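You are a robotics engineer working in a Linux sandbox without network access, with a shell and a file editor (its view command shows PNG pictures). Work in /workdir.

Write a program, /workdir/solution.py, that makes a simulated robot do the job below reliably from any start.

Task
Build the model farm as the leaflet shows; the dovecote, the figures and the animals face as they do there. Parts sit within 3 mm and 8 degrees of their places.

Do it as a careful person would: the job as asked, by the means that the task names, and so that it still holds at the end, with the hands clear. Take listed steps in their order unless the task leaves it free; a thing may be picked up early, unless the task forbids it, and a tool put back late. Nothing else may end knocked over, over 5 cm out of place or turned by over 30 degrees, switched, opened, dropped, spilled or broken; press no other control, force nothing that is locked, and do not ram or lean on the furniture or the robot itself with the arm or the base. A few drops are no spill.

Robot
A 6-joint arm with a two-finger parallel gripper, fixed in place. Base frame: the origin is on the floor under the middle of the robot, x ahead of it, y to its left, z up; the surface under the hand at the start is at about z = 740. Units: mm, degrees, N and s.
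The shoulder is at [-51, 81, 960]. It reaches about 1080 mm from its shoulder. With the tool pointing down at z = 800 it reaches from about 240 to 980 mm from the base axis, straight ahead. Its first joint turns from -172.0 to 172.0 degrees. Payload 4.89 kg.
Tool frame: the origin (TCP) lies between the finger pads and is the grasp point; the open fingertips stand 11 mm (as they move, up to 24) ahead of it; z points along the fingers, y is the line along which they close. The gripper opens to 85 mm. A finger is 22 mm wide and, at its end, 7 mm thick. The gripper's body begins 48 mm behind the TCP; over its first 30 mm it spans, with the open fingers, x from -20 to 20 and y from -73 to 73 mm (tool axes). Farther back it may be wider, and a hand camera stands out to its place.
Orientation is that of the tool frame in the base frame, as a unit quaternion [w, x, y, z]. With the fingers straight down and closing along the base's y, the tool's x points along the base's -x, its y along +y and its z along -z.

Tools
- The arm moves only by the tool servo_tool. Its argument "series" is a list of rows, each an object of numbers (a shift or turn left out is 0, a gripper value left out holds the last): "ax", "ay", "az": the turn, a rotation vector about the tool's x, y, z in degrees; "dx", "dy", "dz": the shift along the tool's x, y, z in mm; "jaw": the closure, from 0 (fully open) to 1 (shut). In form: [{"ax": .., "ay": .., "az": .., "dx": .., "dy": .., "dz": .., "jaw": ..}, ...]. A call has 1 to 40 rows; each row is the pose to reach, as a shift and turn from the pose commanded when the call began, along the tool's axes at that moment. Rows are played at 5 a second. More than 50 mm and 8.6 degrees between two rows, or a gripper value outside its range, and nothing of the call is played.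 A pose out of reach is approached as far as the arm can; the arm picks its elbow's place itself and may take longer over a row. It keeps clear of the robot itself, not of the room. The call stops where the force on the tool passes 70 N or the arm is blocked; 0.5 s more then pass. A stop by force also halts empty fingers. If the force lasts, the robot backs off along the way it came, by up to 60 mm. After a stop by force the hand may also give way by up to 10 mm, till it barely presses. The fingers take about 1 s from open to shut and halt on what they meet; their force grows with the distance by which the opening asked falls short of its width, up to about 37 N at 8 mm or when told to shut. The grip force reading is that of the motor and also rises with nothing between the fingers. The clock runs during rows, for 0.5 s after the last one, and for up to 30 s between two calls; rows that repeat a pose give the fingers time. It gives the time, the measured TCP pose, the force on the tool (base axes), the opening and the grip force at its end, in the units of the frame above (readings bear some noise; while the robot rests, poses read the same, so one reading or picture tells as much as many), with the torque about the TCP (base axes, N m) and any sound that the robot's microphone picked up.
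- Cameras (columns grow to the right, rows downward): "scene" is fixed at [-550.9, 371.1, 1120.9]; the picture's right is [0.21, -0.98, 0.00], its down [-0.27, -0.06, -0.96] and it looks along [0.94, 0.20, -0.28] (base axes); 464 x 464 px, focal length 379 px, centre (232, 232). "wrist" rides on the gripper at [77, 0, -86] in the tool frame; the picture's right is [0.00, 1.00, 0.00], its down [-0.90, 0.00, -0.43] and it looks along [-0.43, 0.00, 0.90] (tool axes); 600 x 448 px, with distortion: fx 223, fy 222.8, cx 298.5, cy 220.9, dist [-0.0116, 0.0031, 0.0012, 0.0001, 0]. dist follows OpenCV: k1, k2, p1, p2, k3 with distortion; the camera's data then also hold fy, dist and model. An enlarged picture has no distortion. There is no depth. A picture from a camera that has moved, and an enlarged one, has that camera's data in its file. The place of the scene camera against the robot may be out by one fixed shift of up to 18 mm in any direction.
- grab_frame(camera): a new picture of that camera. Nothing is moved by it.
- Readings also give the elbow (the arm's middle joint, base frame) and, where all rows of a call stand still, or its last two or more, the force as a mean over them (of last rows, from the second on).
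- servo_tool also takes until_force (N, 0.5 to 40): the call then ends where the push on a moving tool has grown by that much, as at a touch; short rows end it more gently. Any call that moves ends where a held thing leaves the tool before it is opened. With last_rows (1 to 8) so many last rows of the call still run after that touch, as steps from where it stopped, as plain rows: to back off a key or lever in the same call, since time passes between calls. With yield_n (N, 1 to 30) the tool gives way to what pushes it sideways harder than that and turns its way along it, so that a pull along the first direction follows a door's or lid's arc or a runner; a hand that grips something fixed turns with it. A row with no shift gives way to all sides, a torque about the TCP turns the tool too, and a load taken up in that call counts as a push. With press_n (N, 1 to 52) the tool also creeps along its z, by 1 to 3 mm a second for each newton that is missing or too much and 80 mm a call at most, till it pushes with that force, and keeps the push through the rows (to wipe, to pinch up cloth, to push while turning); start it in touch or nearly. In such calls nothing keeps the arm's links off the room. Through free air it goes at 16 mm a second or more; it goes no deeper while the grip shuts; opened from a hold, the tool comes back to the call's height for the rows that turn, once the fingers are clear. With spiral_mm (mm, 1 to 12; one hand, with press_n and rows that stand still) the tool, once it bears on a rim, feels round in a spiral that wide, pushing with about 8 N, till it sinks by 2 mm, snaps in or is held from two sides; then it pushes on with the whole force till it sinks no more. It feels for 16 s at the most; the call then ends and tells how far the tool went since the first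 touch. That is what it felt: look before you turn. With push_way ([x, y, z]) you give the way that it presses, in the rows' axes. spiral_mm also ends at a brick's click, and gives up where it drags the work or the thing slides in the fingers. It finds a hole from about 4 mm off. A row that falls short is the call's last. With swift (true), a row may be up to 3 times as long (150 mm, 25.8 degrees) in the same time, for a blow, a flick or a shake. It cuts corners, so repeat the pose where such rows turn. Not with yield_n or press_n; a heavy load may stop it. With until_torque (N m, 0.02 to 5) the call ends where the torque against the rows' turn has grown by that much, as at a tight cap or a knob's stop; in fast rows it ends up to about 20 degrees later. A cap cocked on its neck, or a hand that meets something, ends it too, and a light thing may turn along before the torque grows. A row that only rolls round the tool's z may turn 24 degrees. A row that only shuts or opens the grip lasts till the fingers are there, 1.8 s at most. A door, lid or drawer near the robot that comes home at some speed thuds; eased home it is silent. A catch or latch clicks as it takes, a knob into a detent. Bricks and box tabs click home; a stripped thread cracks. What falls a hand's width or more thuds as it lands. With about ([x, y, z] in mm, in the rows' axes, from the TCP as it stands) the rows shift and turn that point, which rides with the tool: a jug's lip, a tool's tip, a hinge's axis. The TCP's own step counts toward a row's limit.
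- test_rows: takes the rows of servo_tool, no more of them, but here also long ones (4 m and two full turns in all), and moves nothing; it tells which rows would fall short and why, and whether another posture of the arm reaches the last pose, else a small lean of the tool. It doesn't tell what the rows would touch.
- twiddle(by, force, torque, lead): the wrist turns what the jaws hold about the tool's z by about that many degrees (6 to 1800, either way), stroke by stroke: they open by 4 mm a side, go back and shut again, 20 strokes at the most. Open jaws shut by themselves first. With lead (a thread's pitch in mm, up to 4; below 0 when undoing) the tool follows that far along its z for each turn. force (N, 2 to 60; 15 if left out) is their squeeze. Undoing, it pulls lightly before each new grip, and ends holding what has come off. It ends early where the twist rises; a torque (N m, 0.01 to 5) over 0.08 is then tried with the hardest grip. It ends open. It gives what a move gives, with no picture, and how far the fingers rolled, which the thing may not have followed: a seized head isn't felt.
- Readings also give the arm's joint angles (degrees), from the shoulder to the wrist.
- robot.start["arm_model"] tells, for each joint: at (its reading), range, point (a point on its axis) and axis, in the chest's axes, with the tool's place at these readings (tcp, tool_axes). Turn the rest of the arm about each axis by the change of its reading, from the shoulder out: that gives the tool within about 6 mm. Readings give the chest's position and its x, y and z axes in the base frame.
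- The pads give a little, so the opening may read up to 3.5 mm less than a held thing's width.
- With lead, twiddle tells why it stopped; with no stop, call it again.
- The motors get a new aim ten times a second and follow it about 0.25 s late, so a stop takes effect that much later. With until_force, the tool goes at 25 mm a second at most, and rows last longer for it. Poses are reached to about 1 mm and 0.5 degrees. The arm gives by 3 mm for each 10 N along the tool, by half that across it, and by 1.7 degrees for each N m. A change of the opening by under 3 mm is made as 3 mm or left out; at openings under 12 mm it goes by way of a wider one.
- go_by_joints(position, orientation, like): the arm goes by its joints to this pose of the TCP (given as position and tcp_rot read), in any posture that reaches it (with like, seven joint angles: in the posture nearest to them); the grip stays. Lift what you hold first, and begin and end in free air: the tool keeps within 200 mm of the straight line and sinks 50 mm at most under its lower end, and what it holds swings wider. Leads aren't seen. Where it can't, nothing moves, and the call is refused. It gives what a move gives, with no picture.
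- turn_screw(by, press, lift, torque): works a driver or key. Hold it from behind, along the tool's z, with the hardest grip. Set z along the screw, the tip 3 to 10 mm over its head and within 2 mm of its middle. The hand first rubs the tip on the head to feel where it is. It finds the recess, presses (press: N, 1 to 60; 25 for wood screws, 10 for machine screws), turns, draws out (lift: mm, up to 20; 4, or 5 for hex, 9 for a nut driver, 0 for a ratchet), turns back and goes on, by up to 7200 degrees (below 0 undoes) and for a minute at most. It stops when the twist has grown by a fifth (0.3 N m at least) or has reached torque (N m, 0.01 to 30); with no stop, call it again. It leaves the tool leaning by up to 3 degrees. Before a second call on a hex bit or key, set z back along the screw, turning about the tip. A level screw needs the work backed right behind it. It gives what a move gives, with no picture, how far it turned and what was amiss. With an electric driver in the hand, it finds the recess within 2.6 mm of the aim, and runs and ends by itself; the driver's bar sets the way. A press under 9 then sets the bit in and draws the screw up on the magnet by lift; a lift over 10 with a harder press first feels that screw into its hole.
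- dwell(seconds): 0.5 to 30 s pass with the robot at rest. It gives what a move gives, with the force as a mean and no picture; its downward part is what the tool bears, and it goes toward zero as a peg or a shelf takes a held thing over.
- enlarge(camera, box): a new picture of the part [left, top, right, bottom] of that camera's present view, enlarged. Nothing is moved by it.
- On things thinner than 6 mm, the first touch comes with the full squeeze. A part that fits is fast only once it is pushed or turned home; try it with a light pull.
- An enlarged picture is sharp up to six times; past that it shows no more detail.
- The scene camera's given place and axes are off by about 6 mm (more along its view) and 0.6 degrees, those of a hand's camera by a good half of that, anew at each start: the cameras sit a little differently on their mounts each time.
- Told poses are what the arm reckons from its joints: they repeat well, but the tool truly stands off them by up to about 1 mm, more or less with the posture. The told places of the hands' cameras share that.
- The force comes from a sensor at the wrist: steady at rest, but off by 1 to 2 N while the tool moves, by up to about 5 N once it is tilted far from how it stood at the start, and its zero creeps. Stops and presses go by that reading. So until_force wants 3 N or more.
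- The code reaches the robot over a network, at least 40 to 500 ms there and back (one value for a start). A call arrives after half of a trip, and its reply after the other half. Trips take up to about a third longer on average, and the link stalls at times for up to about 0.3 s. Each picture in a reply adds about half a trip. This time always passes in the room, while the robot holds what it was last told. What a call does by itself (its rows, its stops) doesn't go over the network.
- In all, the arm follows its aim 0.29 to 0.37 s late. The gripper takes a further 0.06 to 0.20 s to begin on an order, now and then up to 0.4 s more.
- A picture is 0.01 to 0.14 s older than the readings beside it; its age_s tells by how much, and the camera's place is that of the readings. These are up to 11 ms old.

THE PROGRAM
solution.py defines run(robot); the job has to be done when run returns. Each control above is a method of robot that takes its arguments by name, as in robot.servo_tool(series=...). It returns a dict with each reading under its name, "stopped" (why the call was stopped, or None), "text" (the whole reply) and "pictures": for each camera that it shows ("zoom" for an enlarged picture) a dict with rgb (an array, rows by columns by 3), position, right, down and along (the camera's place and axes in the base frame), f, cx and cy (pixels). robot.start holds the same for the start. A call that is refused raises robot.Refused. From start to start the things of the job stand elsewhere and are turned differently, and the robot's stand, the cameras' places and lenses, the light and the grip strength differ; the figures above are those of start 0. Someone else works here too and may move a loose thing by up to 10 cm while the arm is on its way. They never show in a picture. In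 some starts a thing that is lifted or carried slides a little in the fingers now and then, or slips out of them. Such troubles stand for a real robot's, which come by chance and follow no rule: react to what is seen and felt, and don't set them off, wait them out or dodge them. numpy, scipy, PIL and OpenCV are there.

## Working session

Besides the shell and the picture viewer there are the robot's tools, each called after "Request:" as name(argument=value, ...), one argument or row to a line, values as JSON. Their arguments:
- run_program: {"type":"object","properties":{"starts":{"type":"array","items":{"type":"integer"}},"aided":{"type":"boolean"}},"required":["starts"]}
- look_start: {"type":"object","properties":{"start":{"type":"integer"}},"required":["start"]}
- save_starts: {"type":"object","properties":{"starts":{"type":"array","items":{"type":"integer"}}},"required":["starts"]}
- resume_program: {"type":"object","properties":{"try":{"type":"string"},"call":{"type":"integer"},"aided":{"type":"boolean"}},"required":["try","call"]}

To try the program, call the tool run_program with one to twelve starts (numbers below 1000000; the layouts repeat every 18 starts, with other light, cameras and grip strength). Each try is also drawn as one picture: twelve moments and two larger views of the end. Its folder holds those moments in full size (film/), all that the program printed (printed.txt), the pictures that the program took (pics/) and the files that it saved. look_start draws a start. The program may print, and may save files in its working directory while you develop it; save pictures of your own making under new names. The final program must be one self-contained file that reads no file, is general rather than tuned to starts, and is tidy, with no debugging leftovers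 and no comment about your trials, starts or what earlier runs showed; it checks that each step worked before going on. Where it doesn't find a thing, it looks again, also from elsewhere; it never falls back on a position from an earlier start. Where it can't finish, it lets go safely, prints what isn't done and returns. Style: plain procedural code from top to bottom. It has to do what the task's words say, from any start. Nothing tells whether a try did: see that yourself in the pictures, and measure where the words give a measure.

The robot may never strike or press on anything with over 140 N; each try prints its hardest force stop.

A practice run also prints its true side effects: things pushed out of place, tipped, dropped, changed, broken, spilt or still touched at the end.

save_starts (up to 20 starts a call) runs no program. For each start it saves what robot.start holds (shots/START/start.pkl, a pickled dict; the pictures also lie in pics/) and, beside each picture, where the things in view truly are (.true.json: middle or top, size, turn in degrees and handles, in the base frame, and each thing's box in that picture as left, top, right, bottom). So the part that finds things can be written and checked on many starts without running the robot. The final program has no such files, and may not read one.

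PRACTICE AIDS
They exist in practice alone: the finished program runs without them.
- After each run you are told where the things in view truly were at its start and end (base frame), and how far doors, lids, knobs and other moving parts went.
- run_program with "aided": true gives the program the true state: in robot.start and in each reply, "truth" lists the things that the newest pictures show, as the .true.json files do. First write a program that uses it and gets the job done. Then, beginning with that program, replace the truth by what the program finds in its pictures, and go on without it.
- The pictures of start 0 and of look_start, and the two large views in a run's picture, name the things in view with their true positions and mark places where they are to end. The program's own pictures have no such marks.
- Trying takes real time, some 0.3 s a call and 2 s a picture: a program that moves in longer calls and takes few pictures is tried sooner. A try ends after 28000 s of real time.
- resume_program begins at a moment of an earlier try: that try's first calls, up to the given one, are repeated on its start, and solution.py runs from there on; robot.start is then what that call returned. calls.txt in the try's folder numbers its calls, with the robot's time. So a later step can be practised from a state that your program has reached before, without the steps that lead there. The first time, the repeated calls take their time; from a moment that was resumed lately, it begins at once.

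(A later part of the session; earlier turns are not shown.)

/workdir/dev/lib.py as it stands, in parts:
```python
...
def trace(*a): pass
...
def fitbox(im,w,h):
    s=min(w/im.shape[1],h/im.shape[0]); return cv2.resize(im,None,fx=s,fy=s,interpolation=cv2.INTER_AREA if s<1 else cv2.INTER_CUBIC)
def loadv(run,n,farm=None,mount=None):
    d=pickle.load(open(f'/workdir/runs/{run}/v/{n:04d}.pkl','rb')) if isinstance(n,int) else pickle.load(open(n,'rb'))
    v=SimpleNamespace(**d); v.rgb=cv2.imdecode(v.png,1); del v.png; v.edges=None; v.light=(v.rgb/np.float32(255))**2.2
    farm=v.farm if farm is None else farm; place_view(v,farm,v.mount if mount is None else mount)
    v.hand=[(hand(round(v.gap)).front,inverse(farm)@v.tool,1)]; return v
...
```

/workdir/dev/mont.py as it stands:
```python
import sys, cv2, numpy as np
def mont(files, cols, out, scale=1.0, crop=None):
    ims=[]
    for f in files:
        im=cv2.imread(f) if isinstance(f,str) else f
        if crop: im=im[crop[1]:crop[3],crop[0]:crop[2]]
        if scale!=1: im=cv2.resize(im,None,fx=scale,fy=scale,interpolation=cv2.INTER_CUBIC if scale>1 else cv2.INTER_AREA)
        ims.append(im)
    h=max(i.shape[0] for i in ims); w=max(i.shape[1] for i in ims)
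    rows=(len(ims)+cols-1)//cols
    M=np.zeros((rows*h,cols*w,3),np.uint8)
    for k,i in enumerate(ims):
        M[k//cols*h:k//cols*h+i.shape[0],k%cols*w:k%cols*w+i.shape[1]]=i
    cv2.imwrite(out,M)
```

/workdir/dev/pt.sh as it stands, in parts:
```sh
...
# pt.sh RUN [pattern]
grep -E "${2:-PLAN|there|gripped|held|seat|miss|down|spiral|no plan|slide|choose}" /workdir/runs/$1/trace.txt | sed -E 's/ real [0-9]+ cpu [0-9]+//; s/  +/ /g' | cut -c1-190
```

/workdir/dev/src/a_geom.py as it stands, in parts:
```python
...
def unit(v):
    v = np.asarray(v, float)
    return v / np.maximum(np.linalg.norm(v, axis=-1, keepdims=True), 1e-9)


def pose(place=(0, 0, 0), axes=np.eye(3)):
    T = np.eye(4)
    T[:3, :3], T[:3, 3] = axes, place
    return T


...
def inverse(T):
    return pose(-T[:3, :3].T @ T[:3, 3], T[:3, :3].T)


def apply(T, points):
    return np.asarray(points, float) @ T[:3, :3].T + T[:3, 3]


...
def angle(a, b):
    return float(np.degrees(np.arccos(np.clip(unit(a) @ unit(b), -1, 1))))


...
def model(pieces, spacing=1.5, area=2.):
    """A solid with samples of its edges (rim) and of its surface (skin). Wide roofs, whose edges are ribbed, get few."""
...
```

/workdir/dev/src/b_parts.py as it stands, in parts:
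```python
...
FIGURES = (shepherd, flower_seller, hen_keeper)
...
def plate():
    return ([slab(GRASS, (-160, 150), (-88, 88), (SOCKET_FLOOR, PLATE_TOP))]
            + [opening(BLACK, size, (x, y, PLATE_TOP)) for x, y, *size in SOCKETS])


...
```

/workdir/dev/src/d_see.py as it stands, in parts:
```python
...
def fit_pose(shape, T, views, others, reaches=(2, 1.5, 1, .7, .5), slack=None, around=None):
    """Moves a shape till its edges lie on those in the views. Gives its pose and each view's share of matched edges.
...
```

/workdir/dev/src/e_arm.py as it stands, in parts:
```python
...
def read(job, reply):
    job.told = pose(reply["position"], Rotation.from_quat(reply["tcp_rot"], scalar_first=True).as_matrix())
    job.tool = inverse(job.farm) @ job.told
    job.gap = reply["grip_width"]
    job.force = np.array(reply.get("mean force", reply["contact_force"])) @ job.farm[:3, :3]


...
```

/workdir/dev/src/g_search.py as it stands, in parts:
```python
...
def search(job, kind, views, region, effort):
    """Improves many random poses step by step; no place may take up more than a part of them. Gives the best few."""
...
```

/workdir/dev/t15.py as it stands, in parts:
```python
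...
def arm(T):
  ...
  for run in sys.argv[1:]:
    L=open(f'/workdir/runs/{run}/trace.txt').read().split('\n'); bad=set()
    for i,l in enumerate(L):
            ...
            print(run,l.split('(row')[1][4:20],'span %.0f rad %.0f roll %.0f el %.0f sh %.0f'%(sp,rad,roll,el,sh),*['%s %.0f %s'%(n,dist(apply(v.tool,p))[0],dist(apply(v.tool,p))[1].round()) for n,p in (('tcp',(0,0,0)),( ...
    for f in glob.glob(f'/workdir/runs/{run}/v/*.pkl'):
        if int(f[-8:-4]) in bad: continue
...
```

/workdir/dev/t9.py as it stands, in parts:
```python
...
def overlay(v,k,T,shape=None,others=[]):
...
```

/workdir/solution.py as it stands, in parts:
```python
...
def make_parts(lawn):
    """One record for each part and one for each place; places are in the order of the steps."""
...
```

```bash
cd /workdir/dev; cat > t16.py <<'EOF'
from t15 import *
import json
def info(T):
    sp,rad,roll,el,sh,dist=arm(T); w=T[:3,3]-242*T[:3,2]-(60,0,960); sw=np.degrees(np.arctan2(w[1],w[0])-np.arcsin(133.9/rad)); return sw,sh
G=[];B=[]
for run in sys.argv[1:]:
    L=open(f'/workdir/runs/{run}/trace.txt').read().split('\n'); bad=set(int(L[i+1].split()[1]) for i,l in enumerate(L) if "robot's body" in l and L[i+1].startswith('  snap'))
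    for f in glob.glob(f'/workdir/runs/{run}/v/*.pkl'):
        (B if int(f[-8:-4]) in bad else G).append(info(pickle.load(open(f,'rb'))['tool']))
im=np.full((500,900,3),255,np.uint8); P=lambda a:(int(a[0]*4+350),int(250-a[1]*4))
for x in range(-80,140,20): cv2.line(im,P((x,-60)),P((x,60)),(220,220,220)); cv2.putText(im,str(x),P((x,-58)),0,.4,0)
for y in range(-60,61,10): cv2.line(im,P((-90,y)),P((140,y)),(220,220,220)); cv2.putText(im,str(y),P((-86,y)),0,.4,0)
for a in G: cv2.circle(im,P(a),2,(0,150,0),-1)
for a in B: cv2.circle(im,P(a),3,(0,0,255),-1)
cv2.imwrite('m1.png',im)
EOF
python t16.py 021_start{0,2,3,9,14,16} 018_start{1,5,17} 013_start{0,1,2,3,4,5,6,7,8} 2>&1 | tail -3
```

```text
(no output)
```

View /workdir/dev/m1.png

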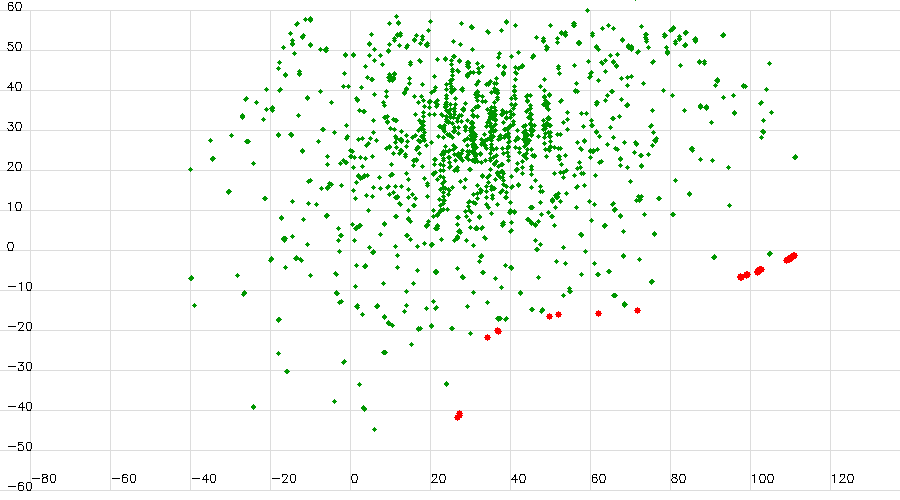

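```bash
cd /workdir/dev; cat > hc.py <<'EOF'
from lib import *
import re
parts,places=make_parts(model(plate(),area=1e4)); K={p.kind.name:p.kind for p in parts}
NAME={'long wall':'long barn wall','short wall':'short barn wall','post':'barn post','beam':'barn beam','finial':'brass finial','well':'model well','cypress':'model cypress','donkey':'clay donkey','canopy':'well canopy','shepherd':'clay shepherd'}
def cases(run):
    """one record per see_held call"""
    out=[]; placed=[]; cur=[]
    for l in open(f'/workdir/runs/{run}/trace.txt'):
        if l.startswith('  snap'): snap=int(l.split()[1])
        m=re.search(r'PLAN (.*) (True|False) (.*)',l)
        if m:
            if cur and cur[0].final: placed=placed+[(cur[0].kind,cur[0].to)]
            n=[float(x) for x in re.findall(r'-?\d+\.?\d*',m[3])]; k=K[m[1]]; cur=[]; final=m[2]=='True'; to=np.array(n[-3:])
        if '] held' in l:
            H=np.eye(4); H[:3]=np.array(eval(l.split('HELD')[1])).reshape(3,4); H[:3,:3]=Rotation.from_matrix(H[:3,:3]).as_matrix()
            n=[float(x) for x in re.findall(r'-?\d+\.?\d*',l.split('held')[1].split('HELD')[0])]
            c=SimpleNamespace(run=run,kind=k,prior=H,held=cur[0].held if cur else H,snap=snap,first=not cur,final=final,to=to,best=n[0] if n else 0,placed=[(a.shape,pose(b),.5) for a,b in placed if np.linalg.norm(b-to)>3],left=None)
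            cur.append(c); out.append(c)
        if ('] down' in l or '] spiral' in l):
            for c in cur: c.left=float(l.split()[-1])
    return out
def truth_of(c,v):
    if not v.truth: return None
    T=v.tool@c.held; mid=apply(T,c.kind.body.middle)
    ts=[t for t in v.truth if t['name']==NAME.get(c.kind.name,c.kind.name) or t['name'].endswith(c.kind.name)]
    if not ts: return None
    t=min(ts,key=lambda t:np.linalg.norm(t['centre']-mid))
    return (np.array(t['centre'])-mid)@v.tool[:3,:3],t['tilt']-angle(T[:3,2],Z) if abs(t['tilt']-angle(T[:3,2],Z))<90 else t['tilt']-angle(T[:3,2],-Z)
if __name__=='__main__':
  for run in sys.argv[1:]:
    row=[]
    for c in cases(run):
        v=loadv(run,c.snap); t=truth_of(c,v)
        if t is not None and (np.abs(t[0]).max()>1.7 or abs(t[1])>1.6): row.append(f"{c.kind.name}#{c.snap}{t[0].round(0).astype(int).tolist()}t{t[1]:.0f}")
    print(run,*row)
EOF
python hc.py 021_start{0,2,3,14,16}
```

```text
021_start0 short wall#114[1, 0, 2]t-0 canopy#249[-2, 1, 3]t5 canopy#251[-2, 1, 3]t-5 cypress#333[1, 0, 1]t3
021_start2 post#115[-2, -1, -1]t-0 canopy#221[1, 0, -2]t4 finial#280[0, 0, -1]t3 finial#282[0, 0, -1]t3
021_start3 donkey#148[-1, 0, 1]t2 donkey#154[-1, 0, 1]t3 donkey#156[-1, 0, 1]t3 dovecote foot#261[-2, 0, -1]t-0 dovecote foot#263[-2, 0, -1]t-0
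021_start14 post#117[-2, 0, 0]t-0 well#252[-2, 0, 1]t-0 canopy#292[1, 0, 2]t2 canopy#294[0, 0, 1]t2
021_start16 barn roof#176[-1, 0, 2]t-0 barn roof#178[-1, 1, 2]t-0 canopy#235[1, 0, 2]t2 canopy#237[1, 0, 1]t2 canopy#243[2, 0, 0]t-0 finial#288[1, 0, 1]t3 finial#290[1, 0, 0]t3
```

```bash
cd /workdir/dev; grep -E "choose beam|choose donkey|PLAN beam|there beam" ../runs/021_start3/trace.txt ../runs/021_start14/trace.txt | sed -E 's/ real [0-9]+ cpu [0-9]+//; s/  +/ /g; s/.*trace.txt://' | cut -c1-250; cat > t17.py <<'EOF'
from hc import *
from t9 import overlay
ims=[]
for n in sys.argv[1:]:
    if '_' in n: run=n; C={c.snap:c for c in cases(run)}; continue
    c=C[int(n)]; v=loadv(run,int(n)); tool=inverse(v.farm)@v.tool
    T,sh=fit_pose(c.kind.true,tool@c.held,[v],c.placed,(1.5,1,.7,.5),(.7,.3,.1,.1,.15,.1),tool); print(n,sh,(inverse(tool)@T@inverse(c.held))[:3,3])
    ims.append(fitbox(overlay(v,c.kind,T,others=c.placed),400,620))
mont(ims,4,'m1.png')
EOF
sed -i 's/^parts,places=make_parts.*//' t9.py; python t17.py 021_start2 130 021_start3 338 371 115 021_start0 325 395 021_start14 205 021_start16 318
```

```text
[88s] choose beam
[88s] choose donkey -0.00 [-220. 10. -0.] t0 y-0; -0.02 [-220. 10. -0.] t0 y-180;
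[88s] choose beam 0.95 [ -16. -247. 56.] t80 y-118; 0.88 [ -74. -224. -3.] t92 y-2; 0.83 [ -12. -233. 52.] t86 y-125; 0.56 [ -10. -237. 57.] t101 y-50; 0.39 [ -7. -240. 51.] t83 y162;
[88s] choose donkey 1.08 [-194. -106. 0.] t0 y100; 0.43 [ -46. -248. 107.] t11 y1; 0.39 [376. 127. 58.] t178 y0; 0.39 [395. 127. 60.] t169 y-3; 0.36 [ -19. -250. 127.] t14 y177;
[369s] PLAN beam True 8.32 18 16 [ 8.24 0. 20.27] y [-0. -1. -0.] z [-0.5 0. -0.87] from [ -16.02 -246.72 55.92] to [-75. -3. 73.]
[375s] there beam [0.45] [-0.29 -0.29 0. ] [-0. 0.01 0.47]
[397s] choose beam 0.27 [-74. -3. 73.] t0 y1; 0.27 [ -16. -247. 56.] t80 y-115;
[397s] choose beam 1.10 [ -74. -236. -3.] t89 y178; 1.09 [ -74. -227. -3.] t74 y178; 1.07 [ -73. -223. -1.] t107 y178; 0.97 [ -74. -236. -6.] t35 y-2; 0.95 [ -74. -235. -8.] t28 y-2;
[397s] PLAN beam False 34.18 12 9 [-13.19 28.85 6. ] y [-0. -0. -1.] z [ 0.5 -0.87 0. ] from [ -73.74 -236.21 -3. ] to [ 3. -134.8 70. ]
[403s] there beam [0.95] [ 0.23 -0.25 0. ] [ 0. 0.01 -0.15]
[427s] PLAN beam True 10.17 18 16 [-8.95 0. -7.2 ] y [-0. -1. -0.] z [0.71 0. 0.71] from [ 3.17 -134.49 70. ] to [-73.72 -3.51 85.01]
[433s] there beam [0.96] [ 0.21 -1.26 -0. ] [-0.05 -0.07 -0.56]
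[460s] there beam [0.94] [-0.3 0.17 0.01] [ 0.01 -0. -0.18]
[104s] choose beam
[104s] choose donkey -0.02 [-220. 10. -0.] t0 y-180; -0.04 [-220. 10. -0.] t0 y-0;
[104s] choose beam 1.04 [ -31. -163. 0.] t2 y16; 0.80 [ -32. -159. 4.] t16 y16; 0.69 [ 6. -152. 0.] t2 y16; 0.68 [ -65. -173. 12.] t178 y-164; 0.42 [353. 129. 77.] t89 y149;
[104s] choose donkey 0.55 [-337. -213. 2.] t95 y177; 0.52 [-338. -214. -6.] t70 y180; 0.48 [-336. -214. 5.] t99 y173; 0.46 [-340. -213. 5.] t99 y177; 0.44 [-339. -214. 5.] t93 y-178;
[384s] choose donkey 0.05 [-220. 10. 0.] t0 y-179; 0.05 [-220. 10. 0.] t0 y1;
[384s] choose donkey 0.87 [-338. -211. -2.] t91 y179; 0.63 [-339. -212. -2.] t89 y-178; 0.55 [-334. -211. -2.] t90 y-1; 0.49 [-335. -213. -2.] t80 y178; 0.47 [-336. -214. -3.] t81 y9;
[459s] PLAN beam True 3.02 18 16 [ 0. 0. 30.71] y [-0. -1. -0.] z [ 0. 0. -1.] from [ -30.99 -162.99 0.07] to [-75. -3. 73.]
[469s] there beam [0.7] [-0.37 0.37 -0.01] [ 0. -0.01 0.14]
[496s] there beam [0.89] [-0.57 0.55 -0.19] [-0.01 -0.04 0.2 ]
130 [0.46] [-0.22  0.   -0.  ]
338 [0.45] [ 0.05 -0.01  0.  ]
371 [0.54] [-0.4  0.  -0. ]
115 [0.72] [-0.05 -0.08  0.  ]
325 [0.39] [-0.14  0.01 -0.  ]
395 [0.57] [-0.28  0.01 -0.  ]
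205 [0.45] [-0.27 -0.02 -0.  ]
318 [0.48] [-0.01 -0.03 -0.  ]
```

View /workdir/dev/m1.png

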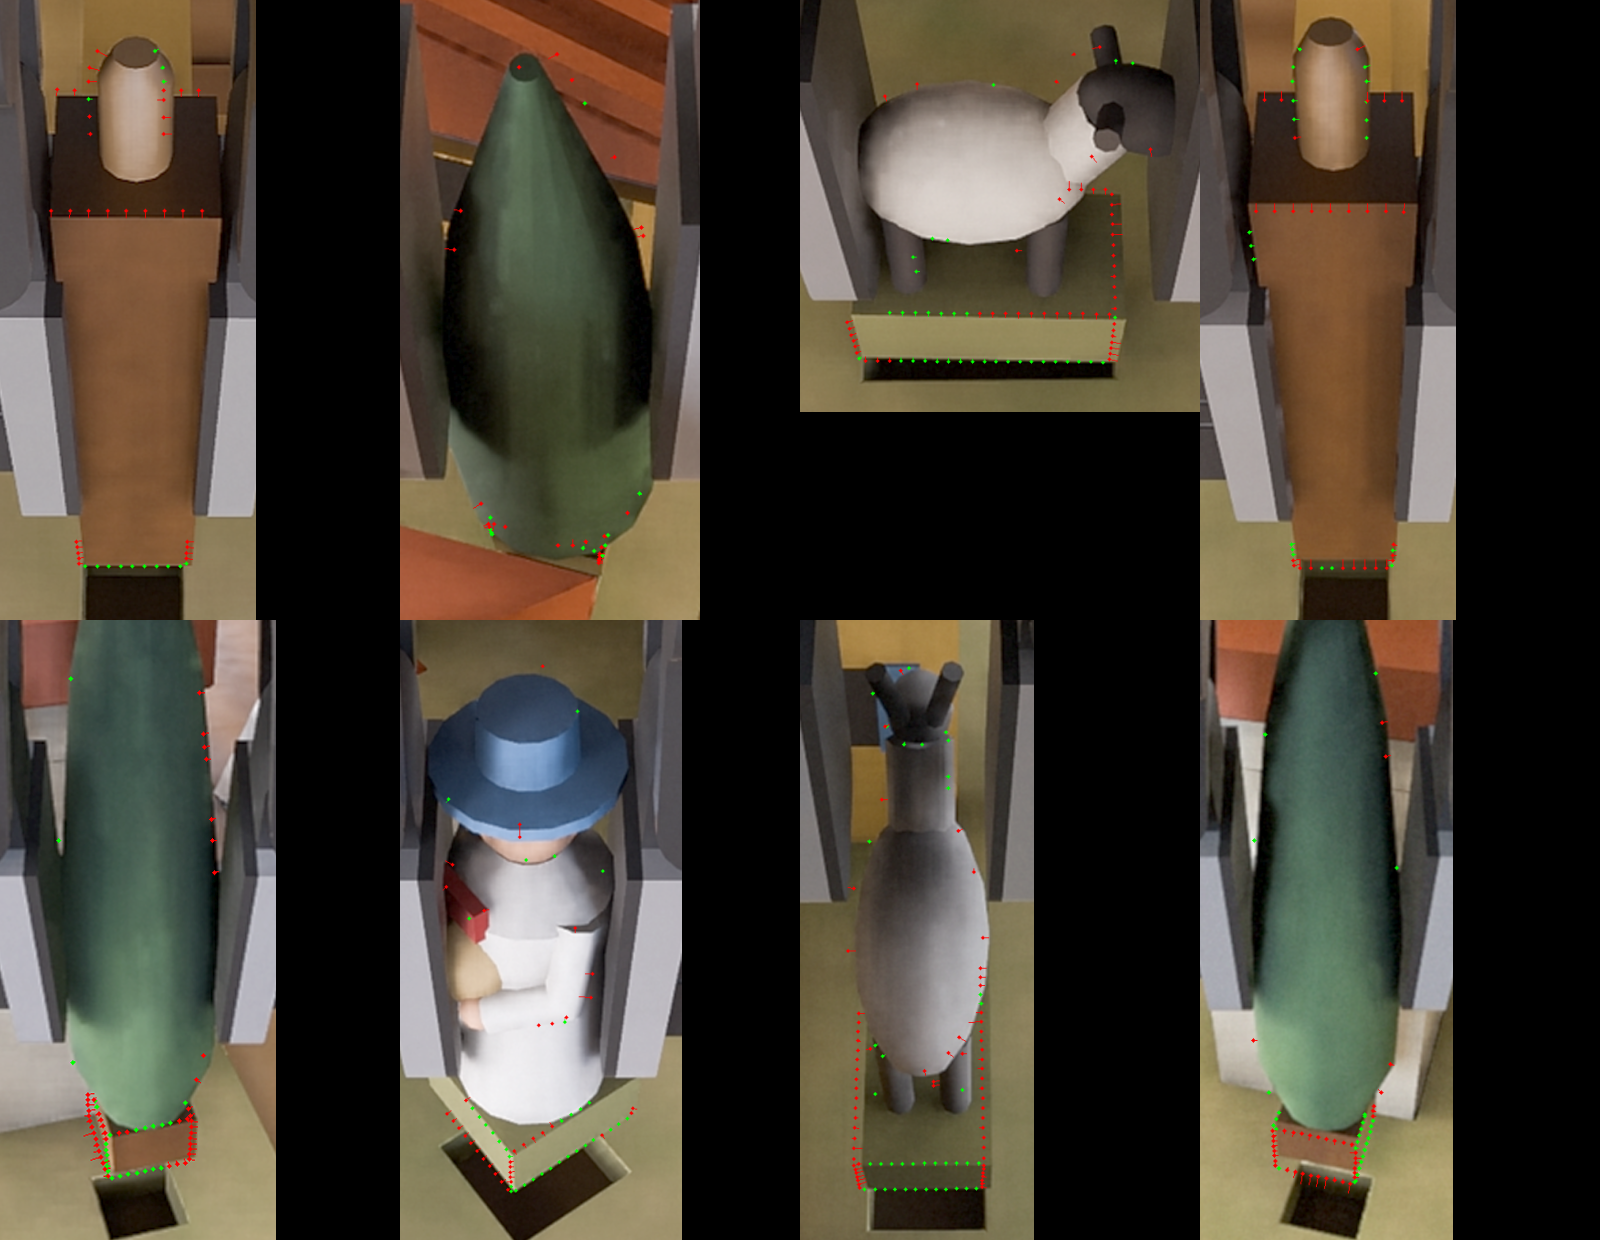

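```bash
cd /workdir/dev; cat > t18.py <<'EOF'
import os; os.environ['OMP_NUM_THREADS']=os.environ['OPENBLAS_NUM_THREADS']='1'
from hc import *
cv2.setNumThreads(1)
import collections
runs=[f'021_start{s}' for s in (0,2,3,14,16)]
C=[c for r in runs for c in cases(r)]
for c in C: c.v=loadv(c.run,c.snap); c.tool=inverse(c.v.farm)@c.v.tool; c.v.rgb=None
def slack(kind,s):
    s=np.array(s,float)
    if kind.build in (finial,cypress,*FIGURES): s[5]=max(s[5],3)
    if kind.build is sheep: s[3]=3
    return s
for name,reaches,s in [('old',(1.5,1,.7,.5),(.7,.3,.1,.1,.15,.1)),('a',(1.5,1,.7,.5),(1,.6,.5,.7,2,.7)),('b',(2,1.5,1,.7,.5),(1,.6,.5,.7,2,.7)),('c',(2,1.5,1,.7,.5),(1.5,1,.7,1,3,1)),('d',(1.5,1.2,1,.8,.6,.5),(1.5,1,.7,1,3,1))]:
    R=collections.defaultdict(list); prev=None; D=[]
    for c in C:
        T,sh=fit_pose(c.kind.true,c.tool@c.held,[c.v],c.placed,reaches,slack(c.kind,s),c.tool); R[c.kind.name].append(sh[0]); H=inverse(c.tool)@T
        if not c.first: D.append(np.abs(H[:3,3]-prev[:3,3]))
        prev=H
    a=np.concatenate(list(R.values())); print(name,'shares',np.nanpercentile(a,[0,5,25,50]),'repeat',np.percentile(D,90,axis=0),np.max(D,0))
    print('    ',*[f'{k[:9]} {np.nanmin(v):.2f}/{np.nanmedian(v):.2f}' for k,v in R.items()])
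EOF
time python t18.py
```

```text
old shares [0.23 0.48 0.73 0.85] repeat [0.29 0.18 0.  ] [0.82 0.85 0.08]
     short wal 0.68/0.90 long wall 0.99/1.00 post 0.46/0.78 donkey 0.45/0.79 beam 0.83/0.89 barn roof 0.57/0.69 well 0.78/0.86 dovecote  0.78/0.90 canopy 0.23/0.97 dovecote  0.91/0.98 dovecote  0.90/0.96 finial 0.76/0.87 cypress 0.35/0.67 sheep 0.38/0.70 shepherd 0.64/0.73 flower se 0.73/0.87 hen keepe 0.60/0.86
a shares [0.31 0.64 0.86 0.92] repeat [1.34 0.34 0.14] [2.53 0.86 0.57]
     short wal 0.84/0.97 long wall 0.99/1.00 post 0.86/0.98 donkey 0.75/0.95 beam 0.89/0.97 barn roof 0.56/0.72 well 0.80/0.85 dovecote  0.87/0.92 canopy 0.31/0.97 dovecote  0.93/0.93 dovecote  0.91/0.97 finial 0.85/0.92 cypress 0.53/0.77 sheep 0.51/0.79 shepherd 0.85/0.90 flower se 0.88/0.88 hen keepe 0.86/0.89
b shares [0.53 0.68 0.86 0.92] repeat [1.08 0.34 0.14] [3.76 0.86 0.38]
     short wal 0.86/0.97 long wall 0.99/1.00 post 0.86/0.98 donkey 0.82/0.95 beam 0.89/0.97 barn roof 0.63/0.77 well 0.80/0.85 dovecote  0.87/0.92 canopy 0.59/0.97 dovecote  0.93/0.93 dovecote  0.91/0.97 finial 0.85/0.92 cypress 0.54/0.75 sheep 0.53/0.82 shepherd 0.85/0.90 flower se 0.88/0.88 hen keepe 0.86/0.89
c shares [0.44 0.72 0.87 0.93] repeat [1.51 0.36 0.19] [3.8  1.03 0.53]
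     short wal 0.85/0.98 long wall 1.00/1.00 post 0.86/0.98 donkey 0.84/0.96 beam 0.89/0.97 barn roof 0.59/0.77 well 0.81/0.96 dovecote  0.90/0.92 canopy 0.58/0.97 dovecote  0.92/0.94 dovecote  0.91/0.97 finial 0.84/0.93 cypress 0.44/0.78 sheep 0.57/0.83 shepherd 0.83/0.90 flower se 0.87/0.89 hen keepe 0.85/0.89
d shares [0.47 0.68 0.87 0.93] repeat [1.31 0.37 0.17] [2.65 1.03 0.54]
     short wal 0.87/0.98 long wall 1.00/1.00 post 0.86/0.98 donkey 0.76/0.96 beam 0.89/0.97 barn roof 0.55/0.74 well 0.82/0.85 dovecote  0.89/0.92 canopy 0.59/0.97 dovecote  0.92/0.93 dovecote  0.91/0.97 finial 0.87/0.93 cypress 0.47/0.78 sheep 0.53/0.82 shepherd 0.83/0.91 flower se 0.87/0.89 hen keepe 0.85/0.89
real	0m20.890s
user	0m18.638s
sys	0m0.875s
```

```bash
cd /workdir/dev; cat > t18.py <<'EOF'
import os; os.environ['OMP_NUM_THREADS']=os.environ['OPENBLAS_NUM_THREADS']='1'
from hc import *
cv2.setNumThreads(1)
import collections
runs=[f'021_start{s}' for s in (0,2,3,14,16)]
C=[]
for r in runs:
    cs={c.snap:c for c in cases(r)}; last=None; seat=np.zeros(3)
    for l in open(f'/workdir/runs/{r}/trace.txt'):
        if l.startswith('  snap'): snap=int(l.split()[1])
        if 'PLAN' in l: seat=np.zeros(3); last=None
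        if '] held' in l: last=cs[snap]; last.at=None
        if '] seat' in l: seat=np.array([float(x) for x in re.findall(r'-?\d+\.?\d*',l.split('] [')[-1])[:3]])
        if l.startswith('  mv'): at=np.array([float(x) for x in re.findall(r'-?\d+\.?\d*',l.split(' at ')[1])[:3]])
        if ('] down' in l or '] spiral' in l) and float(l.split()[-1])<2.2 and last: last.at=at; last.seat=seat
    C+=[c for c in cs.values() if getattr(c,'at',None) is not None]
for c in C:
    c.v=loadv(c.run,c.snap); c.tool=inverse(c.v.farm)@c.v.tool; c.v.rgb=None
    c.goal=min([p.pose[:3,3] for p in places if p.kind is c.kind],key=lambda g:np.linalg.norm(g-c.to))
C=[c for c in C if not (c.run=='021_start3' and c.snap==371)]
def slack(kind,s):
    s=np.array(s,float)
    if kind.build in (finial,cypress,*FIGURES): s[5]=max(s[5],3)
    if kind.build is sheep: s[3]=3
    return s
def resid(c,H):
    seated=c.tool.copy(); seated[:3,3]=c.at; T=seated@H; m=apply(T,(0,0,c.kind.depth/2)) if T[2,2]>0 else apply(T,(0,0,2*c.kind.shape.middle[2]-c.kind.depth/2))
    d=m-c.goal-c.seat; ex=unit(c.tool[:3,0]*(1,1,0)); return d@ex,d@c.tool[:3,1]
if __name__=='__main__':
  for name,reaches,s in [('none',(1,),(.001,)*6),('old',(1.5,1,.7,.5),(.7,.3,.1,.1,.15,.1)),('a',(1.5,1,.7,.5),(1,.6,.5,.7,2,.7)),('b',(2,1.5,1,.7,.5),(1,.6,.5,.7,2,.7)),('c',(2,1.5,1,.7,.5),(1.5,1,.7,1,3,1)),('e',(2,1.5,1,.7,.5),(.7,.6,.3,.7,1,.7)),('f',(2,1.5,1,.7,.5),(1,1,.2,1,1,1))]:
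    R=collections.defaultdict(list); S=[]
    for c in C:
        T,sh=fit_pose(c.kind.true,c.tool@c.held,[c.v],c.placed,reaches,slack(c.kind,s),c.tool); R[c.kind.name].append(resid(c,inverse(c.tool)@T)); S.append(sh[0])
    a=np.vstack(list(R.values())); print(name,len(a),'mean',a.mean(0),'rms',np.sqrt((a**2).mean(0)),'max',np.abs(a).max(0),np.nanpercentile(S,[0,5,50]))
    print('    ',*[f'{k[:3]+k[-2:]} %.1f/%.1f'%tuple(np.sqrt((np.array(v)**2).mean(0))) for k,v in R.items()])
EOF
time python t18.py
```

```text
none 100 mean [0.29 0.01] rms [0.92 0.81] max [4.61 4.9 ] [0.06 0.27 0.63]
     sholl 1.0/0.5 lonll 0.3/0.6 posst 0.7/0.5 doney 0.4/0.6 beaam 0.7/0.5 barof 0.5/0.8 welll 0.7/0.4 dovot 0.6/0.3 canpy 2.1/0.9 dovft 0.5/0.6 dovof 0.6/0.6 final 0.3/0.4 cypss 0.9/0.8 sheep 1.1/2.4 sherd 1.0/0.8 floer 1.4/0.8 hener 1.1/0.6
old 100 mean [ 0.26 -0.03] rms [0.91 0.77] max [5.21 4.84] [0.47 0.57 0.85]
     sholl 0.9/0.2 lonll 0.4/0.5 posst 0.6/0.4 doney 0.4/0.6 beaam 0.8/0.5 barof 0.4/0.8 welll 0.1/0.3 dovot 0.6/0.3 canpy 2.3/0.9 dovft 0.4/0.6 dovof 0.4/0.6 final 0.3/0.4 cypss 1.0/0.8 sheep 1.1/2.3 sherd 0.9/0.8 floer 1.2/0.8 hener 1.1/0.6
a 100 mean [ 0.06 -0.03] rms [0.92 0.77] max [3.2  4.78] [0.52 0.67 0.91]
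     sholl 1.0/0.3 lonll 0.4/0.5 posst 1.2/0.5 doney 0.8/0.7 beaam 0.8/0.6 barof 0.3/0.8 welll 0.1/0.3 dovot 0.6/0.2 canpy 1.6/0.9 dovft 0.4/0.7 dovof 0.4/0.6 final 0.5/0.6 cypss 1.1/0.7 sheep 0.9/2.2 sherd 1.3/0.8 floer 0.9/0.7 hener 0.9/0.5
b 100 mean [ 0.05 -0.03] rms [0.94 0.76] max [2.95 4.54] [0.57 0.69 0.92]
     sholl 1.0/0.3 lonll 0.4/0.5 posst 1.2/0.5 doney 1.1/0.7 beaam 0.8/0.6 barof 0.8/0.9 welll 0.1/0.3 dovot 0.6/0.2 canpy 1.5/0.9 dovft 0.4/0.7 dovof 0.4/0.6 final 0.5/0.6 cypss 1.2/0.7 sheep 0.9/2.1 sherd 1.3/0.8 floer 0.9/0.7 hener 0.9/0.5
c 100 mean [-0.01 -0.02] rms [0.94 0.76] max [2.69 4.54] [0.44 0.73 0.92]
     sholl 1.0/0.3 lonll 0.4/0.5 posst 1.3/0.5 doney 1.2/0.7 beaam 0.9/0.6 barof 0.8/0.9 welll 0.3/0.3 dovot 0.4/0.3 canpy 1.0/0.9 dovft 0.4/0.7 dovof 0.4/0.6 final 0.5/0.7 cypss 1.3/0.6 sheep 0.8/2.1 sherd 1.3/0.8 floer 0.9/0.7 hener 0.9/0.5
e 100 mean [ 0.17 -0.04] rms [0.93 0.78] max [5.29 4.81] [0.47 0.67 0.9 ]
     sholl 1.0/0.3 lonll 0.4/0.5 posst 0.9/0.5 doney 0.7/0.7 beaam 0.8/0.6 barof 0.3/0.8 welll 0.2/0.3 dovot 0.6/0.2 canpy 2.4/1.0 dovft 0.4/0.7 dovof 0.4/0.6 final 0.4/0.6 cypss 1.0/0.7 sheep 0.9/2.2 sherd 1.1/0.8 floer 1.0/0.7 hener 0.9/0.5
f 100 mean [ 0.13 -0.03] rms [0.95 0.78] max [5.27 4.76] [0.44 0.69 0.9 ]
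     sholl 1.0/0.3 lonll 0.4/0.5 posst 1.0/0.5 doney 0.7/0.7 beaam 0.8/0.6 barof 0.3/0.9 welll 0.1/0.3 dovot 0.6/0.2 canpy 2.4/1.0 dovft 0.4/0.7 dovof 0.5/0.6 final 0.4/0.7 cypss 1.0/0.7 sheep 0.7/2.2 sherd 1.2/0.8 floer 0.9/0.7 hener 0.9/0.5
real	0m12.756s
user	0m12.221s
sys	0m0.338s
```

```bash
cd /workdir/dev; wc -l src/*.py; cat src/e_arm.py
```

```text
  200 src/a_geom.py
  189 src/b_parts.py
   76 src/c_kinds.py
  134 src/d_see.py
  222 src/e_arm.py
  132 src/f_plate.py
  273 src/g_search.py
  210 src/h_plan.py
  285 src/i_work.py
   44 src/j_run.py
 1765 total


# ----------------------------------------------------------------------------------------------------------- heights

MAP_CORNER, MAP_SIZE = np.array([-800, -400]), (850, 1600)
MARGINS = (1, 3, 7)


def raise_heights(heights, shape, T):
    """Enters a shape's upper side into a height map of 1 mm cells."""
    planes = shape.planes @ inverse(T)
    for corners, faces in zip(shape.corners, np.split(planes, shape.first[1:])):
        corners = apply(T, corners)[:, :2] - MAP_CORNER
        x0, y0 = np.maximum(corners.min(0), 0).astype(int)
        x1, y1 = np.clip(corners.max(0) + 2, 0, MAP_SIZE[::-1]).astype(int)
        x, y = np.arange(x0, x1) + MAP_CORNER[0], np.arange(y0, y1)[:, None] + MAP_CORNER[1]
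        top, bottom = np.full((len(y), len(x)), 1e4), np.full((len(y), len(x)), -1e4)
        for a, b, c, d in faces:
            if c > -1e-4:
                top = np.minimum(top, (.2 * np.hypot(a, b) - d - a * x - b * y) / max(c, 1e-4))
            else:
                bottom = np.maximum(bottom, (.2 * np.hypot(a, b) - d - a * x - b * y) / c)
        patch = heights[y0:y1, x0:x1]
        patch[:] = np.where(top >= bottom, np.maximum(patch, top), patch)
    return heights


def map_heights(job, without=None):
    """Maps the furniture and all known parts but one, as they are and widened by each of the margins."""
    job.heights = job.ground.copy()
    for part in job.parts:
        if part is not without and part.pose is not None:
            raise_heights(job.heights, part.kind.body, part.pose)
    job.wide = [cv2.dilate(job.heights, cv2.getStructuringElement(cv2.MORPH_ELLIPSE, (2 * m + 1, 2 * m + 1)))
                for m in MARGINS]


def cells(points):
    column = np.clip((points[..., 0] + (.5 - MAP_CORNER[0])).astype(np.int32), 0, MAP_SIZE[1] - 1)
    return np.clip((points[..., 1] + (.5 - MAP_CORNER[1])).astype(np.int32), 0, MAP_SIZE[0] - 1) * MAP_SIZE[1] + column


def spread(poses, points):
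    """The points as each of the poses places them."""
    return points.astype(np.float32) @ poses[:, :3, :3].astype(np.float32).swapaxes(1, 2) + poses[:, None, :3, 3].astype(np.float32)


def headroom(maps, poses, cloud):
    """For each map and pose: how high the cloud stays above the map."""
    room = [np.zeros((len(maps), 0))]
    for first in range(0, len(poses), 100):
        points = spread(poses[first:first + 100], cloud)
        where = cells(points)
        room.append([(points[..., 2] - heights.take(where)).min(1) for heights in maps])
    return np.hstack(room)


# --------------------------------------------------------------------------------------------------------------- arm

def posture(job, tools):
    """For tool poses: the span from shoulder to wrist, the wrist's distance from the robot's column, the fifth
    joint's axis and the last joint's angle."""
    tools = job.farm @ tools
    z = tools[..., :3, 2]
    wrist = tools[..., :3, 3] - 242 * z - job.shoulder
    radius = np.hypot(wrist[..., 0], wrist[..., 1])
    swing = np.arctan2(wrist[..., 1], wrist[..., 0]) - np.arcsin(np.minimum(1, 133.9 / radius))
    across = np.stack([-np.sin(swing), np.cos(swing), 0 * swing], -1)
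    axis = unit(np.cross(across, z))
    span = np.linalg.norm(np.cross(wrist + 100 * axis, across), axis=-1)
    x = tools[..., :3, 0]
    roll = np.degrees(np.arctan2((np.cross(axis, x) * z).sum(-1), (axis * x).sum(-1)))
    return span, radius, axis @ job.farm[:3, :3], roll


def reachable(job, tools, spare=0):
    span, radius, _, roll = posture(job, tools)
    return (span < 812 - spare) & (span > 195 + spare) & (radius > 215 + spare) & (np.abs(roll) < 173 - spare / 2)


def raised(T, height):
    return pose((0, 0, height)) @ T


def glide(job, start, end, stride=45.):
    """Poses from start to end: the TCP goes straight, the tool tilts the short way and the last joint turns evenly."""
    rolls = posture(job, np.array([start, end]))[3]
    count = max(1, int(np.ceil(np.linalg.norm(end[:3, 3] - start[:3, 3]) / stride)))
    while True:
        shares = np.linspace(0, 1, count + 1)
        poses = start + (end - start) * shares[:, None, None]
        z = poses[:, :3, 2] = unit(poses[:, :3, 2])
        axis, roll = posture(job, poses)[2], np.radians(np.interp(shares, (0, 1), rolls))[:, None]
        poses[:, :3, 0] = axis * np.cos(roll) + np.cross(z, axis) * np.sin(roll)
        poses[:, :3, 1] = np.cross(z, poses[:, :3, 0])
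        turns = Rotation.from_matrix(poses[:-1, :3, :3].swapaxes(1, 2) @ poses[1:, :3, :3]).magnitude()
        if np.degrees(turns.max()) < 8:
            return list(poses[1:])
        count += 1


def read(job, reply):
    job.told = pose(reply["position"], Rotation.from_quat(reply["tcp_rot"], scalar_first=True).as_matrix())
    job.tool = inverse(job.farm) @ job.told
    job.gap = reply["grip_width"]
    job.force = np.array(reply.get("mean force", reply["contact_force"])) @ job.farm[:3, :3]


def move(job, poses, gap=None, **options):
    """Leads the tool through the poses and tells whether it got to the last.

    Rows count from the commanded pose, which is not told; job.aim reckons it and is drawn towards the readings.
    """
    for first in range(0, len(poses), 36):
        series = []
        for T in poses[first:first + 36]:
            step = inverse(job.aim) @ T
            row = dict(zip(("dx", "dy", "dz", "ax", "ay", "az"), np.r_[step[:3, 3], turn_vector(step)].round(3).tolist()))
            series.append(row if gap is None else dict(row, jaw=float(np.clip(1 - gap / 85, 0, 1))))
        reply = job.robot.servo_tool(series=series, **options)
        read(job, reply)
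        trace(job, "move", reply, T, options)  # DEV
        off = inverse(T) @ job.tool
        far = np.linalg.norm(off[:3, 3])
        job.aim = job.tool if reply["stopped"] or far > 1.6 else T @ nudge(np.r_[off[:3, 3], turn_vector(off)] / 4)
        if reply["stopped"] or far > 6:
            return False
    return True


def go(job, target, gap=None, stride=45., **options):
    """Goes straight to a pose and comes to rest there."""
    return move(job, glide(job, job.tool, target, stride) + [target] * 2, gap, **options)


def cruise_height(job, start, end, cloud):
    """The TCP height at which the cloud clears all things between two poses."""
    poses = np.array([start] + glide(job, start, end, 12))
    return (poses[:, 2, 3] - headroom(job.wide[-1:], poses, cloud)[0]).max()


def set_jaw(job, gap):
    reply = job.robot.servo_tool(series=[{"jaw": float(np.clip(1 - gap / 85, 0, 1))}] * 3)
    read(job, reply)
    trace(job, "move", reply, job.tool, {"jaw": gap})  # DEV


def feel(job, way, steps, force=4):
    """Moves the tool along a direction in such steps till it meets something. Tells whether it did."""
    poses = [pose(way * length) @ job.aim for length in np.cumsum(steps)]
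    return not move(job, poses + poses[-1:], until_force=force)


def clear_of_all(job, tool, gap):
    """The tool's pose, raised till the hand clears everything however far it is shut."""
    cloud = np.vstack([hand(round(gap * share)).cloud for share in (0, .5, 1)])
    return raised(tool, max(0, 9 - headroom(job.wide[1:2], tool[None], cloud)[0, 0]))


def travel(job, target, gap=None, load=np.zeros((0, 3))):
    """Goes up, over everything in the way and down to the target. load is a cloud of what the hand holds."""
    cloud = np.vstack([hand(round(job.gap)).cloud, hand(round(job.gap if gap is None else gap)).cloud, load])
    level = cruise_height(job, job.tool, target, cloud) + 18
    up, over = (raised(T, max(0, level - T[2, 3])) for T in (job.tool, target))
    poses = glide(job, job.tool, up, 30) + [up] * 2 if up[2, 3] > job.tool[2, 3] else []
    poses += glide(job, up, over) + [over] * 2
    poses += glide(job, over, target, 25) + [target] * 2 if over[2, 3] > target[2, 3] else []
    return move(job, poses, gap)


# ------------------------------------------------------------------------------------------------------------ camera

def snap(job, points):
    """An enlarged picture from the hand's camera that just holds the points."""
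    camera = job.tool @ job.camera @ nudge(job.mount)
    local = apply(inverse(camera), points)
    pixels = np.clip(job.lens.centre + job.lens.told_f * local[:, :2] / np.maximum(local[:, 2:], 1), 0, job.lens.size)
    half = min(max(50, *np.ptp(pixels, axis=0) * (.5, .67) + 3), job.lens.size[0] / 2 - 3) * np.array([1, .747])
    middle = np.clip((pixels.min(0) + pixels.max(0)) / 2, half, job.lens.size - half)
    reply = job.robot.enlarge(camera="wrist", box=np.r_[middle - half, middle + half].astype(int).tolist())
    view = place_view(make_view(reply["pictures"]["zoom"]), job.farm, job.mount)
    view.tool, view.hand = job.told, [(hand(round(job.gap)).front, job.tool, 1)]
    trace(job, "snap", view, reply)  # DEV
    return view


def cube(middle, half):
    return np.array(list(itertools.product((-1, 1), repeat=3))) * half + middle


def viewpoint(job, target, azimuth, slant, distance, side=None):
    """A tool pose, high above all loose parts, from which the camera sees the target about as wished. The azimuth
    tells where the camera stands, seen from the target; side tells where it should lie, seen from the tool."""
    leans = [np.eye(4)] + [turn(apply(turn(Z, a), X), lean) for lean in (14, 28, 40) for a in range(0, 360, 30)]
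    axes = np.array([lean @ turn(Z, yaw) @ turn(X, 180) for lean in leans for yaw in range(0, 360, 20)])
    rays = unit([(x, y, 1) for x in (-.45, 0, .45) for y in (-.27, -.5)]) @ job.camera[:3, :3].T
    offsets = np.array([job.camera[:3, 3] + ray * distance * k for ray in rays for k in (1, 1.15, 1.35)])
    tools = np.repeat(axes[:, None], len(offsets), 1)
    tools[..., :3, 3] = target - spread(axes, offsets)
    tools = tools.reshape(-1, 4, 4)
    tools = tools[reachable(job, tools, 12) & (tools[:, 2, 3] > 150)]
    sight = (tools @ job.camera)[:, :3, 3] - target
    wish = apply(turn(Z, azimuth) @ turn(Y, slant), Z)
    seconds = np.maximum(np.linalg.norm(tools[:, :3, 3] - job.tool[:3, 3], axis=1) / 220,
                         np.abs(posture(job, tools)[3] - posture(job, job.tool)[3]) / 40)
    cost = (np.linalg.norm(unit(sight) - wish, axis=1) * 8 + np.linalg.norm(sight, axis=1) / distance * 4
            + (1 + tools[:, 2, 2]) * 3 + seconds * .4)
    if side is not None:
        cost -= tools[:, :3, 0] @ apply(turn(Z, side), X) * 8
    tools = tools[np.argsort(cost)[:400]]
    clear = headroom(job.wide[-1:], tools, hand(85).cloud[::3])[0] > 40
    return tools[clear.argmax()] if clear.any() else None


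def look(job, middle, half, azimuth, slant, distance, side=None):
    """Takes the camera to a viewpoint and pictures a box. Gives a list of one view, or of none."""
    tool = viewpoint(job, middle, azimuth, slant, distance, side)
    if tool is None:
        return []
    if not travel(job, tool):
        read(job, job.robot.dwell(seconds=1))
    return [snap(job, cube(middle, half))]
```

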